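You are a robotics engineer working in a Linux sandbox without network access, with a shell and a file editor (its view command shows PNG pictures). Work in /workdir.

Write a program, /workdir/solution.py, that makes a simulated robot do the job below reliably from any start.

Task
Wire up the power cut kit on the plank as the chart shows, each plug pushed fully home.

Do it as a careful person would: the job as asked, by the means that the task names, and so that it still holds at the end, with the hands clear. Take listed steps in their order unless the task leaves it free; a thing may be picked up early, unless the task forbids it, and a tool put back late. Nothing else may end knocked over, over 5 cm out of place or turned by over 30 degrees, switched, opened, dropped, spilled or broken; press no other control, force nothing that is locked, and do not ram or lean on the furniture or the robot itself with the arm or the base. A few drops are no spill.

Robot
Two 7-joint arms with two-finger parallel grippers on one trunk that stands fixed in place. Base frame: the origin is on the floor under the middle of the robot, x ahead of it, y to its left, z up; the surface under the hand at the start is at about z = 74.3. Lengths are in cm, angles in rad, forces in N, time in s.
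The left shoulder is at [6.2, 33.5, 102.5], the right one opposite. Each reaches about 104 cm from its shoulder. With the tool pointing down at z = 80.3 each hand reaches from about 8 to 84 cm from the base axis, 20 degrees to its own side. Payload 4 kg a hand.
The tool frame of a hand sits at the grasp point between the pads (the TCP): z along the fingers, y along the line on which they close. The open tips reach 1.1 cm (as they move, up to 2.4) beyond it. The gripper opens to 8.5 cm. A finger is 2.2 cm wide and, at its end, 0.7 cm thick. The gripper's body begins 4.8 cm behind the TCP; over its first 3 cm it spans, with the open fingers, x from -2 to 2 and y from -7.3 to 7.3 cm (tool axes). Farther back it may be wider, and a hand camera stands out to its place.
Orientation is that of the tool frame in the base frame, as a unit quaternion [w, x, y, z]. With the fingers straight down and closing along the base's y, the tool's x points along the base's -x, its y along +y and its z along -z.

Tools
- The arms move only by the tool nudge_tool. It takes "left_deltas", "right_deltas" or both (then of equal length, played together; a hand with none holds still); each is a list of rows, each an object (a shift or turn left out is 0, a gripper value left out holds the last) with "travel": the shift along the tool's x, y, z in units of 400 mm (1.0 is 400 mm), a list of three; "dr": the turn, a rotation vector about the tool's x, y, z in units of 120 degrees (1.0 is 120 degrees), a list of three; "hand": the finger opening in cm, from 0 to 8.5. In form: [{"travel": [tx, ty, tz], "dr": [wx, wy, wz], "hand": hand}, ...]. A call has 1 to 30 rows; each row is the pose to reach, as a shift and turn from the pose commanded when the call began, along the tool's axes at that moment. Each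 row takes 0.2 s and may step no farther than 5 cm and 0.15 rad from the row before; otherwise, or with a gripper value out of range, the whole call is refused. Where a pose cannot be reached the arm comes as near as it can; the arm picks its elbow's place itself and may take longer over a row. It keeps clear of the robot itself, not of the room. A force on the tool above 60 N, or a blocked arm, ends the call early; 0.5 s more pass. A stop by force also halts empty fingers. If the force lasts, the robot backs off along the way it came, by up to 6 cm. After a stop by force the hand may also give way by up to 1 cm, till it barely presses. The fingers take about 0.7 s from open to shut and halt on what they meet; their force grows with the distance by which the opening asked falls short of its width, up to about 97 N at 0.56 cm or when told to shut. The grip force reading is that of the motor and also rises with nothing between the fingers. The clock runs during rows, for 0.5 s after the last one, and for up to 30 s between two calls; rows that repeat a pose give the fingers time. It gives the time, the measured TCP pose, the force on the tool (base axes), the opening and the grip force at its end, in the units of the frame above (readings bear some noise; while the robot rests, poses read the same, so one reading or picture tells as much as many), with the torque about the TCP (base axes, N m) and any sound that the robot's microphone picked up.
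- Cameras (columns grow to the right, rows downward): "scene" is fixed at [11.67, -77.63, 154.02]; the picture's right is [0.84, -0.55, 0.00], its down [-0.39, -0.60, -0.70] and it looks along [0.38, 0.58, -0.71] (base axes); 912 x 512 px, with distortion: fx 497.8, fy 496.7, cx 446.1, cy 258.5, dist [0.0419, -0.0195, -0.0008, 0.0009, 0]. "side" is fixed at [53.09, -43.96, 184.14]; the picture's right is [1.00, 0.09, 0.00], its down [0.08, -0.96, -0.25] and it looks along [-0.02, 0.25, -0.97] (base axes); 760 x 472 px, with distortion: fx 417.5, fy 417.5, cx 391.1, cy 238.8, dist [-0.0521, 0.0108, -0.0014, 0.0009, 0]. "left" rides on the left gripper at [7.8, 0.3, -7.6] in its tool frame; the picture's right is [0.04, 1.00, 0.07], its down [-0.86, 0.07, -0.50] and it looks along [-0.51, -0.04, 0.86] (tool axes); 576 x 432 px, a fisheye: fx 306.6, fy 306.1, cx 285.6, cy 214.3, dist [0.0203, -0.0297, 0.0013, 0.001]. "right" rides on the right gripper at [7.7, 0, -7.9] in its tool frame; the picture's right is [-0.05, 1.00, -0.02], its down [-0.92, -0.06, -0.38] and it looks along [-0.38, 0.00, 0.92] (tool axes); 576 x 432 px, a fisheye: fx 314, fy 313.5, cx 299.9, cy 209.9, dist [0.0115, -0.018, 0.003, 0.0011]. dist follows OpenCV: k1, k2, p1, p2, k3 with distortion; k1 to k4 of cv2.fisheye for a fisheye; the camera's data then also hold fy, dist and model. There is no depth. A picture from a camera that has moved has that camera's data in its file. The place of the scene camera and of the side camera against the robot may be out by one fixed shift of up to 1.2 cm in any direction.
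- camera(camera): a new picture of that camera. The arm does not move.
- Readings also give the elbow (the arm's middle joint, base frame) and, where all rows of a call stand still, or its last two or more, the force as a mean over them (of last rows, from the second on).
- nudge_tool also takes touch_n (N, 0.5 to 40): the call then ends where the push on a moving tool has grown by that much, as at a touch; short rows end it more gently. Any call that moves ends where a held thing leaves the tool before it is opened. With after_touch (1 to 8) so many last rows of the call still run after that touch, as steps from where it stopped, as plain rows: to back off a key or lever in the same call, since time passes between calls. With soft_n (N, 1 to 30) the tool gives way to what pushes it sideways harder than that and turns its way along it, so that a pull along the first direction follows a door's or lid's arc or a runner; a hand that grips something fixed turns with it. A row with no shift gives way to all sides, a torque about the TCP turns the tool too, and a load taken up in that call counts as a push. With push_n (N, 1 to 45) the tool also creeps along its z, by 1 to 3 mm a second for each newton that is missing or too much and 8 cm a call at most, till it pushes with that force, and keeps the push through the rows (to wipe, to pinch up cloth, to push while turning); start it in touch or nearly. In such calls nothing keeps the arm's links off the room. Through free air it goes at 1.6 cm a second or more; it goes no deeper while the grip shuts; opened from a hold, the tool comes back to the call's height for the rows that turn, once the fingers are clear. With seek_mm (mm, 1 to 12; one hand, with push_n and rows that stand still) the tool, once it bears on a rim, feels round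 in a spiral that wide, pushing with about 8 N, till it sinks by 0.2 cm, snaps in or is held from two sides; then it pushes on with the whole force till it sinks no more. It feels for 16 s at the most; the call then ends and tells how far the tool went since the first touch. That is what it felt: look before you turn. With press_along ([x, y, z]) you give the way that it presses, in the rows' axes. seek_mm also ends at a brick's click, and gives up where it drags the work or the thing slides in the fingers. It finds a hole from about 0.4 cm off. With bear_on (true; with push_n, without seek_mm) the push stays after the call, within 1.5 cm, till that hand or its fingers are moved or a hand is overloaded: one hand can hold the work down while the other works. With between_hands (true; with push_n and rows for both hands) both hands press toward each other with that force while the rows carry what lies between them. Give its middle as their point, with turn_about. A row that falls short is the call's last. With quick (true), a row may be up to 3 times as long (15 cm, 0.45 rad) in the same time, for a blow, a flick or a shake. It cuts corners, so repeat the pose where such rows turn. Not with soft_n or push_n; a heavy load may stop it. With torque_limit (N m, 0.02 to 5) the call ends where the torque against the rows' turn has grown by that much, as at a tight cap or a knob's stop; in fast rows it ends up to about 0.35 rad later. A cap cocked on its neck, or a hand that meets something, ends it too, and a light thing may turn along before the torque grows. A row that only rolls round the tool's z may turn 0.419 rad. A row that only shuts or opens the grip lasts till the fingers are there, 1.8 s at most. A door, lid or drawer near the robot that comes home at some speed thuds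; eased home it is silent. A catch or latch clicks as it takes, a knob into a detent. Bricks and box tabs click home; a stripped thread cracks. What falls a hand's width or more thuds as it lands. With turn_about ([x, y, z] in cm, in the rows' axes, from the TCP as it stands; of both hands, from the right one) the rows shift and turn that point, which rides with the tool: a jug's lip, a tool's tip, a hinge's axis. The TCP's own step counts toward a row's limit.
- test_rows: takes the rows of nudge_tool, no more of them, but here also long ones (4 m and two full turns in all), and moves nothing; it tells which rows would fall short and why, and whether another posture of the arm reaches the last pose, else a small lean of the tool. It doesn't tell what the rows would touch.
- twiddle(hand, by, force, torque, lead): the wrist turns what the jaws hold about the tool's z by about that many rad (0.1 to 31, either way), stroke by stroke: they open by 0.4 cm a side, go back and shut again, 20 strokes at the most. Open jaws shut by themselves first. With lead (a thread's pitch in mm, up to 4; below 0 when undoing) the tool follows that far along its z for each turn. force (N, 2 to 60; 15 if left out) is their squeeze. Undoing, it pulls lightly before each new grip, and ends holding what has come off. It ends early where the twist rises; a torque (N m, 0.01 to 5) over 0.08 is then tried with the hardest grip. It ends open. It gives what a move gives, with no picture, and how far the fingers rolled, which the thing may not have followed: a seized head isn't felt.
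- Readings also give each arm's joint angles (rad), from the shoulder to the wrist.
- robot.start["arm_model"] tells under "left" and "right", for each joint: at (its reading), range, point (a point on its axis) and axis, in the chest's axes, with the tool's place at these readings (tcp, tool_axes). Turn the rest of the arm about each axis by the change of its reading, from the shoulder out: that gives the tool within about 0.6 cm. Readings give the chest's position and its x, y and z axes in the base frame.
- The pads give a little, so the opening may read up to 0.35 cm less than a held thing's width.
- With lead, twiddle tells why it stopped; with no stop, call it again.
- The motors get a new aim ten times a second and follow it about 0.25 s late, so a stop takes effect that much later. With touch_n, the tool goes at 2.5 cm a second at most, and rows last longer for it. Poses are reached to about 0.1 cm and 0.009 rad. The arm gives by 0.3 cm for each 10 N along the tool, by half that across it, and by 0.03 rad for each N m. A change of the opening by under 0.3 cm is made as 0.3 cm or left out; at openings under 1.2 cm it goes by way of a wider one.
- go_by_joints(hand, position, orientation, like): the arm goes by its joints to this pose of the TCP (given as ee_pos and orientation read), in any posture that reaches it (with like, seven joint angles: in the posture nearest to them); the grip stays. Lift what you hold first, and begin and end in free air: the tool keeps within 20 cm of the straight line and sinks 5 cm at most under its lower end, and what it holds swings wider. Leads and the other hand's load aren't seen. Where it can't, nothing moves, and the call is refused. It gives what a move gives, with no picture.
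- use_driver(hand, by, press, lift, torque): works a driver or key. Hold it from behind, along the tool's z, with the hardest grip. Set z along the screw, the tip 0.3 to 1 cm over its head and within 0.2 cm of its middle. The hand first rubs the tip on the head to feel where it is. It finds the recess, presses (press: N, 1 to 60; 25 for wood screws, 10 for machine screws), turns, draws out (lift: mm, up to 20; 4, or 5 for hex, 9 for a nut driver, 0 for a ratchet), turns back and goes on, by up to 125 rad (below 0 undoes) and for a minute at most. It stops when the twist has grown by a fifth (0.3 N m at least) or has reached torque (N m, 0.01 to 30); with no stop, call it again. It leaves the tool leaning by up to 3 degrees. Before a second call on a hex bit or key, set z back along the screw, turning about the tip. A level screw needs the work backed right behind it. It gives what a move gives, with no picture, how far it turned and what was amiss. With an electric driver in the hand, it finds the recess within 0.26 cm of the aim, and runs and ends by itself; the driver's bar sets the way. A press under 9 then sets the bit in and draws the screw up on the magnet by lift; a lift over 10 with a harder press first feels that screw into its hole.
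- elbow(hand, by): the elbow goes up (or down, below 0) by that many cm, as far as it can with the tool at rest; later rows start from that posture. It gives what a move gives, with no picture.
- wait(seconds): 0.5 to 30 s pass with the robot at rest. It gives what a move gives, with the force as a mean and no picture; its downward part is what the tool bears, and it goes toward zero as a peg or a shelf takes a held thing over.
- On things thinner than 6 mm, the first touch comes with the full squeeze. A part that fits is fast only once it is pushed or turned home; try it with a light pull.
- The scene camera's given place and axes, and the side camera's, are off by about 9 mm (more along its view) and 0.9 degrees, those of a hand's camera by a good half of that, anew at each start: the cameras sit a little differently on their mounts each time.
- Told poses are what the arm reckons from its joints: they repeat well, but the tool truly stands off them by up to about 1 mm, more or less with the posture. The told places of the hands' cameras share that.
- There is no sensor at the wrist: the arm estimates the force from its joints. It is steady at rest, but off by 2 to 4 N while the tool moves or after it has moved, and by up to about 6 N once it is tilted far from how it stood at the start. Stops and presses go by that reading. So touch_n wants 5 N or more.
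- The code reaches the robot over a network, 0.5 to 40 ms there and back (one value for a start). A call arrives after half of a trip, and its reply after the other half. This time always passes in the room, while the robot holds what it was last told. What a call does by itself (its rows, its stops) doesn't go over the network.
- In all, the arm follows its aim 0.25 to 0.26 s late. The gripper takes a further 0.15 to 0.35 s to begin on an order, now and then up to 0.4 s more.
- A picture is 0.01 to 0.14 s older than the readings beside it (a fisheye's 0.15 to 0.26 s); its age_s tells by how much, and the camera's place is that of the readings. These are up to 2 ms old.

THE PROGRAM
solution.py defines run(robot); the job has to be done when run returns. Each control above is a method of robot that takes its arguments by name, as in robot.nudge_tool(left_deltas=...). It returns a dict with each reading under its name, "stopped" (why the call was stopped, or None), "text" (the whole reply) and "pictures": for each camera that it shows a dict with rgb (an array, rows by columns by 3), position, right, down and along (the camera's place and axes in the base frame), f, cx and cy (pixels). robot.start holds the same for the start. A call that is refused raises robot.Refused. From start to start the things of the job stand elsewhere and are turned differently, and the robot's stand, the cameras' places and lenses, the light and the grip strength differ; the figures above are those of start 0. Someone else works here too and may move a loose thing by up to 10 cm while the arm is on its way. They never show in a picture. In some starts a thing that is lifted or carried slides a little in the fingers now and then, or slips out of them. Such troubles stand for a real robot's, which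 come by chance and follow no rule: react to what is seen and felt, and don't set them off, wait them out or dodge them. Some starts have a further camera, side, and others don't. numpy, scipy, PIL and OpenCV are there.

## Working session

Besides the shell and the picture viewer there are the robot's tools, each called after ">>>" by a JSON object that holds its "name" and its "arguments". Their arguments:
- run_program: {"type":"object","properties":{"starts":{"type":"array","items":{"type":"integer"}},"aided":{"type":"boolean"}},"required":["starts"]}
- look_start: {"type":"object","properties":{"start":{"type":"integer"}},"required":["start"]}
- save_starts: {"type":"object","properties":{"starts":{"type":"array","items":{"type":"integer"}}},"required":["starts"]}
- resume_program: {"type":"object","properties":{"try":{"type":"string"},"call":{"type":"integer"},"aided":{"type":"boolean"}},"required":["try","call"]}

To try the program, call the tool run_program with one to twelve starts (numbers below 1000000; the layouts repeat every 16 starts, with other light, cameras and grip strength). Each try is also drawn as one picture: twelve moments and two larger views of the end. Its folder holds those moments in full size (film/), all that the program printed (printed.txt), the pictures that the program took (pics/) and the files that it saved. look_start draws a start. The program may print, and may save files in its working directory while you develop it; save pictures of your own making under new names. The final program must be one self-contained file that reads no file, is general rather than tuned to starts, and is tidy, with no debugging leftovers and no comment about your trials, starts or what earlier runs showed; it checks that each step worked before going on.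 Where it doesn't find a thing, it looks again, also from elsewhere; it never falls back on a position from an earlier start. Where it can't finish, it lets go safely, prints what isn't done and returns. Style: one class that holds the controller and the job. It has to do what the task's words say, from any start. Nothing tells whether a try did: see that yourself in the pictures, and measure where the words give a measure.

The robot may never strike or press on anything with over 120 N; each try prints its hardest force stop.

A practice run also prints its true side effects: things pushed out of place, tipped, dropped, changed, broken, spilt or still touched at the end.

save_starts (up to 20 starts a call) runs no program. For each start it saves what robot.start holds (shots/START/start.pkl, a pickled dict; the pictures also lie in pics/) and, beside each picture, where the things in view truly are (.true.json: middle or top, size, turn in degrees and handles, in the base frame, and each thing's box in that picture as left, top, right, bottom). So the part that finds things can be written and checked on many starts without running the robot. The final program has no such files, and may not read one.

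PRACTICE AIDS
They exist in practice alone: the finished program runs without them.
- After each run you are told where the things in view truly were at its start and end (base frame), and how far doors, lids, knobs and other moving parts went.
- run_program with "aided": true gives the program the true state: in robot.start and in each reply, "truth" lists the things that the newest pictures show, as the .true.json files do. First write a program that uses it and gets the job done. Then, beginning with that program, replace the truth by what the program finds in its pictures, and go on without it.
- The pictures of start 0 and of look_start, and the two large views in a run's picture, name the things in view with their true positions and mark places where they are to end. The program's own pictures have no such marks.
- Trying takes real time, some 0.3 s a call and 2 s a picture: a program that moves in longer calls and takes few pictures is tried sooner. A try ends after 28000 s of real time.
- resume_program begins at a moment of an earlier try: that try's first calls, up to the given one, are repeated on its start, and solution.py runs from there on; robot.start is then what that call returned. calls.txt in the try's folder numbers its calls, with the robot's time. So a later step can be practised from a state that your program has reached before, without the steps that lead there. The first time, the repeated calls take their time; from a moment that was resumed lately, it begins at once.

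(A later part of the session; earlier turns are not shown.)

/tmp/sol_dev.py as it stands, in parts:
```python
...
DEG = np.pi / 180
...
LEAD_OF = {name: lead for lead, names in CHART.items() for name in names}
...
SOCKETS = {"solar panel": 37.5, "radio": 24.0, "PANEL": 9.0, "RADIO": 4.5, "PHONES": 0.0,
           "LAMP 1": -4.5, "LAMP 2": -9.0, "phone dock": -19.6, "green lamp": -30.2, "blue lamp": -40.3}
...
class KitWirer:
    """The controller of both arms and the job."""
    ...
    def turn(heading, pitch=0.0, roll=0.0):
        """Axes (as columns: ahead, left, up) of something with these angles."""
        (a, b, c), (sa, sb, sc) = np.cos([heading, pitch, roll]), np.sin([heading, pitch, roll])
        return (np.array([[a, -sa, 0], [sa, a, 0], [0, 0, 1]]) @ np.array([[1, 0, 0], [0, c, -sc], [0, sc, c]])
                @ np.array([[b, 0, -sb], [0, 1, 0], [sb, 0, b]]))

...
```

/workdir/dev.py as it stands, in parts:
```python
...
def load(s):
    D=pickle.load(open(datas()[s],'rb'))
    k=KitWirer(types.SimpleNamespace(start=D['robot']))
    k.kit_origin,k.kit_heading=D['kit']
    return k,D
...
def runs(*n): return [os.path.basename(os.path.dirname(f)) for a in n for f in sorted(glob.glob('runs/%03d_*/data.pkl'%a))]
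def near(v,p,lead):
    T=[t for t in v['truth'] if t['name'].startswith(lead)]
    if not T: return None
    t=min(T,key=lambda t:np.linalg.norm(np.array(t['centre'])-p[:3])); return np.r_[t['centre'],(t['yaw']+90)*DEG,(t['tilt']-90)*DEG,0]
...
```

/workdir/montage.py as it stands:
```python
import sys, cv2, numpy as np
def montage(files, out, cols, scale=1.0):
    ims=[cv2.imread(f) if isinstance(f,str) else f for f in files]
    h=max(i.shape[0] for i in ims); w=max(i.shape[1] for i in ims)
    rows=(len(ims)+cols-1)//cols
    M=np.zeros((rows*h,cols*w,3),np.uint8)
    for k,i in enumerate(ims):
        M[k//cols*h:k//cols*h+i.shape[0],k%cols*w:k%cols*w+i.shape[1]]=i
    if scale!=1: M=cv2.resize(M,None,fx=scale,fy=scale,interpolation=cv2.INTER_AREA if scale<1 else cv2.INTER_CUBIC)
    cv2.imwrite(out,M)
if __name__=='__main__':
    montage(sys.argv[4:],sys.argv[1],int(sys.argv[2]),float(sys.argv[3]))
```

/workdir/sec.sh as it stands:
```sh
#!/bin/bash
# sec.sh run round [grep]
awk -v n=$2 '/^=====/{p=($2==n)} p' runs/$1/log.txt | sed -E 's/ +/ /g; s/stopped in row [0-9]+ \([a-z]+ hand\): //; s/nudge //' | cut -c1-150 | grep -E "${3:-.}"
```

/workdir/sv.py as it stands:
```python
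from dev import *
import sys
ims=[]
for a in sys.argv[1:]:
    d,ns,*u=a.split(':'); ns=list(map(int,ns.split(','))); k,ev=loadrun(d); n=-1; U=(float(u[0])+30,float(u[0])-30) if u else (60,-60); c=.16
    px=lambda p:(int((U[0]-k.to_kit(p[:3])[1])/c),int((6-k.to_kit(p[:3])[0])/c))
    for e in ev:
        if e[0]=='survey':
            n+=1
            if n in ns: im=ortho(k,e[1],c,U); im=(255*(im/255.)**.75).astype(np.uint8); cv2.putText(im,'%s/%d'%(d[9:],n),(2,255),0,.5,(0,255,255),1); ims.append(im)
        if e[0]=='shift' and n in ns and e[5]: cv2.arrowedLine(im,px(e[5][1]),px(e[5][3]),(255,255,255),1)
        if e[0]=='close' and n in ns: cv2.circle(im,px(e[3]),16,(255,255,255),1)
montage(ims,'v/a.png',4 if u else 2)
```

View /workdir/v/a.png

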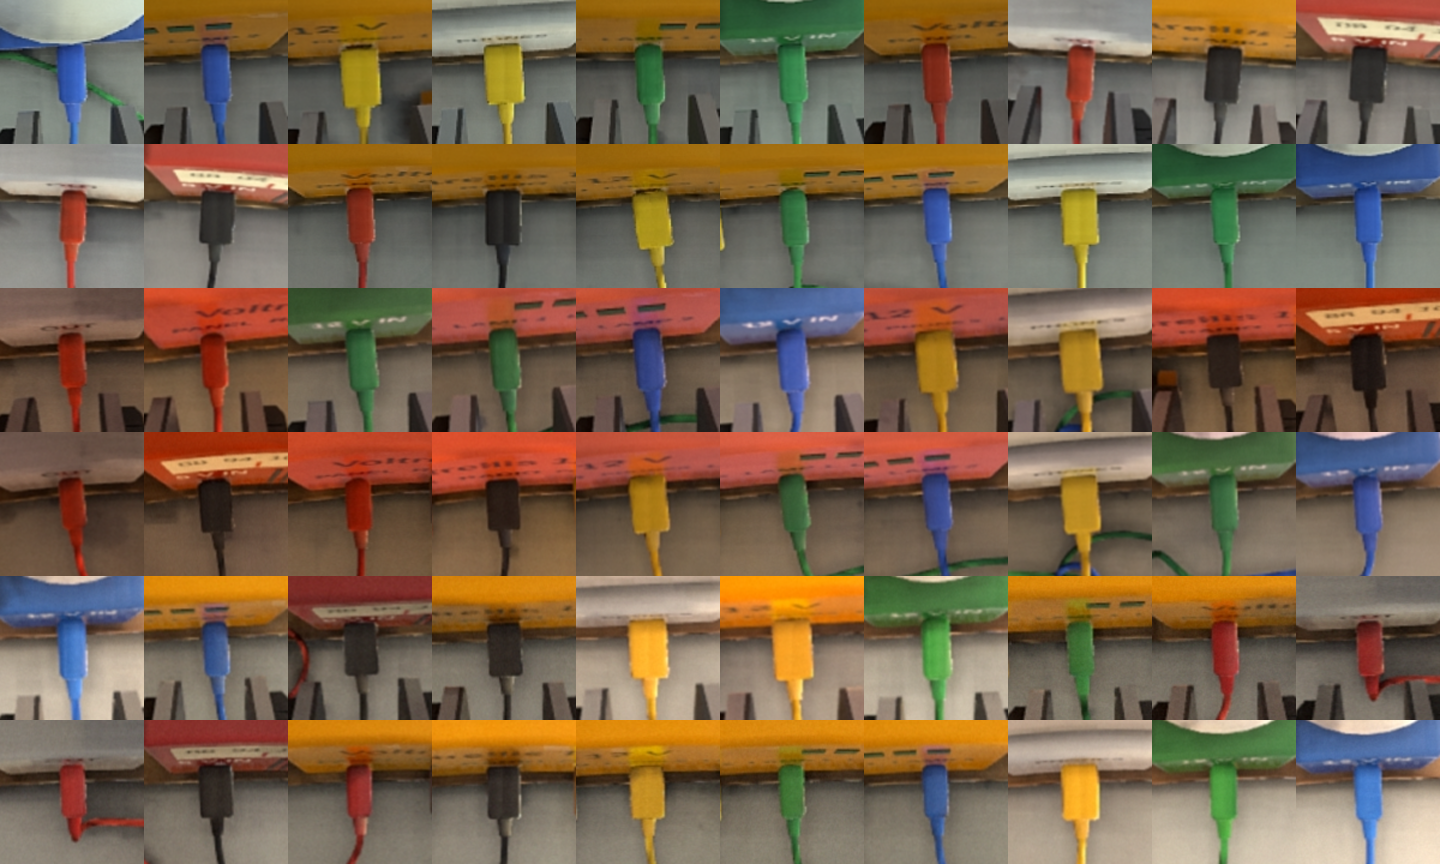

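```bash
cd /workdir && cat > t22.py <<'E'
from dev import *
import sys
for d in runs(*map(int,sys.argv[1:])):
    D=pickle.load(open('runs/%s/data.pkl'%d,'rb')); k=KitWirer(types.SimpleNamespace(start=D['start'])); k.__dict__.update(D['state']); o={}
    for i,e in enumerate(D['ev']):
        if e[0]!='seat': continue
        v=e[1][0]; n=e[2]; t=near(v,k.socket[n],LEAD_OF[n])
        if t is not None: o[n]='%.2f/%d/%d'%(-(t[:3]-k.socket[n])@k.turn(k.kit_heading)[:,0],((t[3]-k.kit_heading)/DEG+90)%180-90,t[4]/DEG)
    print(d,*[o.get(n,'-') for n in SOCKETS])
print([ (t) for t in D['start']['truth'] if 'plug' not in t['name'] and 'lead' not in t['name']][:3])
E
python3 t22.py 14; ls runs/014_start0; cat runs/014_start0/printed.txt | head; grep -n -i -E 'snap|pop' runs/014_start0/calls.txt | head -3
```

```text
014_start0 1.30/0/2 1.34/0/2 1.30/0/1 1.32/-3/1 1.41/4/2 1.33/0/-2 1.26/0/1 1.25/-1/2 1.22/0/2 1.22/-1/1
014_start14 - 1.35/0/1 1.30/0/0 1.34/0/0 1.27/0/0 1.31/0/0 1.24/0/0 1.28/0/0 1.28/0/0 1.30/0/1
014_start19 1.32/0/3 1.39/0/2 1.40/0/2 1.31/0/1 1.32/2/0 1.24/0/1 1.34/1/2 1.27/0/1 1.32/0/0 1.38/0/3
014_start27 1.21/1/1 1.33/0/2 1.31/0/-3 1.27/0/1 1.22/1/2 1.18/2/0 1.15/0/0 1.27/0/1 1.22/0/0 1.31/0/3
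014_start29 1.31/2/1 1.31/-1/1 1.32/-1/2 1.32/0/1 1.29/0/0 1.29/0/2 1.27/0/2 1.23/0/2 1.31/-1/1 1.33/-77/2
014_start31 1.34/1/2 1.30/0/1 1.30/0/1 1.36/0/1 1.31/1/3 1.26/0/2 1.32/1/2 1.27/0/1 1.29/0/2 1.26/0/1
014_start6 1.17/0/1 1.19/0/0 1.17/-1/2 1.26/-1/1 1.24/0/0 1.22/0/3 1.20/0/1 1.21/0/0 1.28/-1/2 1.27/-1/1
014_start8 1.07/0/2 1.03/0/1 1.12/0/2 1.19/0/0 1.14/0/3 1.19/0/2 1.14/1/1 1.16/0/1 1.19/-1/2 1.20/0/1
[]
calls.txt
data.pkl
film
film.png
log.txt
pics
printed.txt
solution.py
 bluel:18,27,36,ok LAMP2:shift(edge), LAMP2:shift(edge), LAMP2:18,27,ok phone:shift(edge), PHONE:18,27,ok phone:shift(kit), phone:18,27,ok LAMP1:18,27,ok green:18,27,ok solar:shift(edge), PANEL:18,27,ok solar:18,27,36,ok RADIO:18,27,ok radio:shift(edge),take0.8/0.0, radio:18,27,ok 1361
```

```bash
cd /workdir && ./sec.sh 014_start0 5 | sed -n '/TAKE/,/SEAT/p'; grep SEAT runs/014_start0/log.txt | grep PHONES; ./sec.sh 014_start0 7 | sed -n '/TAKE/,/SEAT/p'; python3 - <<'E'
import pickle
D=pickle.load(open('/workdir/runs/014_start0/data.pkl','rb'))
print(D['start']['truth'][:2])
E
```

```text
TAKE -0.06 1.67
 r [-4.94 -0.05 6.72 -0.13 32.99 -0.12] [ 1.5 1.1 -0.3] 1.64 552.9 
HELD PHONES tip err [ 0.01 0.02 -0.12] [-0.24 3. ]
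 r [-3.82 0.04 6.65 -0.02 32.99 -0.15] [ 2.2 -0.5 -1. ] 1.64 556.8 
 r [-3.06 -0.03 6.93 0.15 31.2 -0.1 ] [-16.5 0.4 -0.7] 1.64 560.5 18 
ROCK 18 [ 0.5 -0.02 0.08]
 r [-3.09 -0.06 6.87 0.33 32.35 0.18] [-3.8 1.4 -2.6] 1.64 561.3 
 r [-3.1 -0.06 6.84 0.36 32.81 0.32] [-0.7 1.7 -0.9] 1.64 562.0 
 r [-2.6 -0.03 6.97 0.33 27.97 -0.15] [-22.6 3.6 1.5] 1.67 565.7 27 
ROCK 27 [ 0.83 -0.01 -0.08]
 r [-2.7 -0.04 6.84 0.37 30.49 -0.21] [-21.2 4.7 -2.3] 1.67 566.5 
 r [-2.75 -0.05 6.75 0.3 32. 0.04] [-4.9 3.9 -2.9] 1.67 567.2 snap
 r [-2.77 -0.03 6.71 0.05 32.72 0.05] [-1.8 1. -0.3] 1.67 568.0 
 r [-2.52 -0.15 6.74 0.05 32.72 0.05] [-0.4 0.4 -0.4] 2.73 569.1 
 r [-4.73 -0.16 11.09 0.05 32.72 0.05] [ 1.7 -0.7 -1.3] 2.67 571.7 
SEAT PHONES 0.37 [-1.42 0.01 -0.22]
SEAT PHONES 0.37 [-1.42  0.01 -0.22]
SEAT PHONES 0.32 [-1.41 -0.09 -0.12]
TAKE 0.01 1.64
 r [ -4.86 -19.53 6.72 -0.17 33.25 -0.21] [ 2.1 -0.6 -0.1] 1.67 714.1 
HELD phone dock tip err [0.01 0.1 0.05] [-0.24 3. ]
 r [ -3.77 -19.49 6.71 0.01 32.87 -0.05] [ 3.5 -0.1 -0.6] 1.64 718.0 
 r [ -2.7 -19.54 6.91 0.01 31.43 -0.16] [-16.5 2.4 -5.3] 1.67 721.7 18 
ROCK 18 [ 0.81 -0.03 0.1 ]
 r [ -2.77 -19.52 6.85 -0.13 32.74 -0.14] [-3. -0.3 0.9] 1.67 722.5 
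 r [ -2.77 -19.53 6.84 -0.07 32.97 0.1 ] [ 1.1 0. -0.5] 1.67 723.2 
 r [ -2.39 -19.52 6.76 0.03 30.88 -0.57] [-22.5 4.4 -6.6] 1.64 727.1 27 snap
ROCK 27 [ 1.11 -0.02 -0.08]
 r [ -2.46 -19.55 6.67 -0.02 32.63 -0.18] [-6.3 1. 0.5] 1.64 727.9 
 r [ -2.47 -19.54 6.65 -0.27 33. -0.2 ] [-1.2 -0.7 0.8] 1.64 728.6 
 r [ -2.48 -19.32 6.67 -0.13 32.99 -0.12] [ 0.5 1.5 -0.7] 2.6 729.8 
 r [ -4.66 -19.37 11.03 -0.27 33. -0.2 ] [ 3. -0.2 0.2] 2.6 732.3 
SEAT phone dock 0.22 [-1.25 0.02 -0.22]
[{'name': 'red lead', 'centre': [59.0, 4.6, 74.6], 'corners': [[60.2, -6.2, 74.9], [62.1, 12.5, 74.5], [58.4, 12.8, 74.5], [57.5, -4.5, 74.9]], 'top_z': 74.9}, {'name': 'red plug', 'centre': [58.2, -6.4, 74.9], 'size': [1.2, 1.2, 4.5], 'yaw': -161.0, 'tilt': 90, 'foot_top_z': [74.3, 75.5]}]
```

```bash
cd /workdir && cat runs/014_start19/printed.txt runs/014_start27/printed.txt; ./sec.sh 014_start19 6 | sed -n '/FIT/,$p' | head -16; ./sec.sh 014_start19 16 | sed -n '/FIT/,$p' | head -14;  ./sec.sh 014_start27 13 | sed -n '/FIT/,$p' | head -12; python3 sv.py 014_start19:6,7,16,17 014_start27:13,14,15,16
```

```text
 bluel:shift(edge), bluel:shift(edge), green:18,27,ok LAMP1:18,27,ok bluel:shift(edge), bluel:shift(edge), phone:18,27,ok PHONE:shift(edge),[thud] PHONE:18,27,36,ok LAMP2:shift(edge), bluel:shift(edge), solar:shift(edge), LAMP2:18,27,ok bluel:18,27,ok radio:18,18,27,36,ok RADIO:18,27,ok solar:take0.6/1.2,carryX(: the force on the too), PANEL:18,27,ok solar:18,27,ok 1524
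 bluel:shift(edge), solar:18,27,ok PANEL:18,27,36,ok LAMP2:shift(edge), bluel:shift(edge), green:18,27,ok LAMP1:18,27,ok LAMP2:18,27,ok bluel:18,27,ok phone:shift(edge), PHONE:18,27,ok phone:18,ok RADIO:18,27,ok radio:shift(-), radio:shift(edge),take0.2/0.4,carryX(: the force on the too), radio:shift(edge),take0.2/0.3,carryX(: the force on the too), radio:shift(edge), radio:18,27,ok 1419
FIT 3 [-24.86 -1.18 0.49 129.42 -0. 0.01] true [-24.88 -1.19 0.44 129.64 0. 0. ]
 r [-24.01 -2.19 6.7 129.46 30.03 0.14] [ 1.3 0.4 -0.9] 2.65 597.9 
FIT 4 [-24.86 -1.19 0.49 129.67 -0. -0. ] true [-24.88 -1.19 0.44 129.64 0. 0. ]
 r [-24.03 -2.19 4.24 129.47 29.88 0.18] [2.1 0.1 0.6] 2.65 601.0 
 r [-24. -2.24 2.74 129.47 29.88 0.18] [1. 0.9 0.8] 2.65 602.5 
 r [-24. -2.24 2.74 129.47 29.88 0.18] [1. 0.8 0.8] 1.65 603.9 
TAKE 0.02 1.65
 r [ -4.97 -19.58 6.6 -0.29 32.96 -0.16] [-0.9 2. 1. ] 1.65 622.5 
HELD phone dock tip err [ 0.01 0.06 -0.07] [0.64 3. ]
 r [ -3.88 -19.48 6.69 -0.19 33.1 -0.19] [-0.8 2.3 0.6] 1.65 626.3 
 r [ -2.83 -19.51 6.85 -0.04 31.54 -0.21] [-16.6 2.2 0.4] 1.65 630.1 18 
ROCK 18 [ 0.78 -0.03 0.08]
 r [ -2.84 -19.53 6.82 0.32 32.23 -0.15] [-3.2 3.3 -2. ] 1.65 630.9 
 r [ -2.86 -19.52 6.8 0.1 32.37 -0.08] [-4.8 2.1 0.5] 1.65 631.6 
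 r [ -2.88 -19.52 6.79 -0.01 32.59 -0.03] [-2.3 1.9 0.2] 1.65 632.3 
 r [ -2.57 -19.52 6.93 0.16 30.69 0.03] [-25.9 2.2 0.7] 1.65 636.1 27 snap
FIT 3 [ -9.43 19.38 0.6 -68.4 -0.01 -0.04] true [ -9.49 19.44 0.54 -69.36 0. 0. ]
 l [ -9.95 20.6 6.69 -68.28 30.11 -0.17] [-0.2 1.2 0.8] 2.2 1367.6 
FIT 4 [ -9.43 19.42 0.6 -69.01 -0.01 -0.05] true [ -9.49 19.44 0.54 -69.36 0. 0. ]
 l [ -9.92 20.63 4.15 -68.78 29.95 -0.18] [-1.6 1.5 -0.4] 2.2 1370.7 
 l [ -9.84 20.7 3.43 -68.74 30.13 -0.05] [-0.8 0.2 2.4] 2.2 1372.4 the force on the tool changed by as much as was asked; the c 
 l [ -9.97 20.63 3.35 -69.23 30.05 0.01] [-0.9 0.3 0.5] 1.2 1374.2 
TAKE 0.63 1.2
 l [-11.3 21.27 9.01 -68.65 30.23 1.52] [ 3.8 2.3 -1.3] 1.2 1378.2 the force on the tool changed by as much as was asked; the c 
 l [-11.12 21.26 3.55 -68.48 30.29 1.81] [4.7 1.7 1.9] 1.2 1381.3 
 l [-11.02 21.3 3.64 -68.48 30.29 1.81] [-1.3 1.1 -1. ] 2.15 1383.0 
 l [-12.36 22.94 7.7 -68.48 30.3 1.21] [ 0. 0.1 -1.5] 2.2 1385.6 
 l [-12.35 22.94 10.66 -68.86 30. 1.1 ] [-1.2 0.5 -0.2] 2.15 1386.3 
 l [-18.76 11.69 26.98 -0.08 8.29 -0.25] [-1.8 1.3 -1.6] 8.47 1389.3 
 l [-18.34 35.77 27.07 -0.08 8.29 -0.25] [-1.9 0.3 -1.3] 8.47 1392.5 
```

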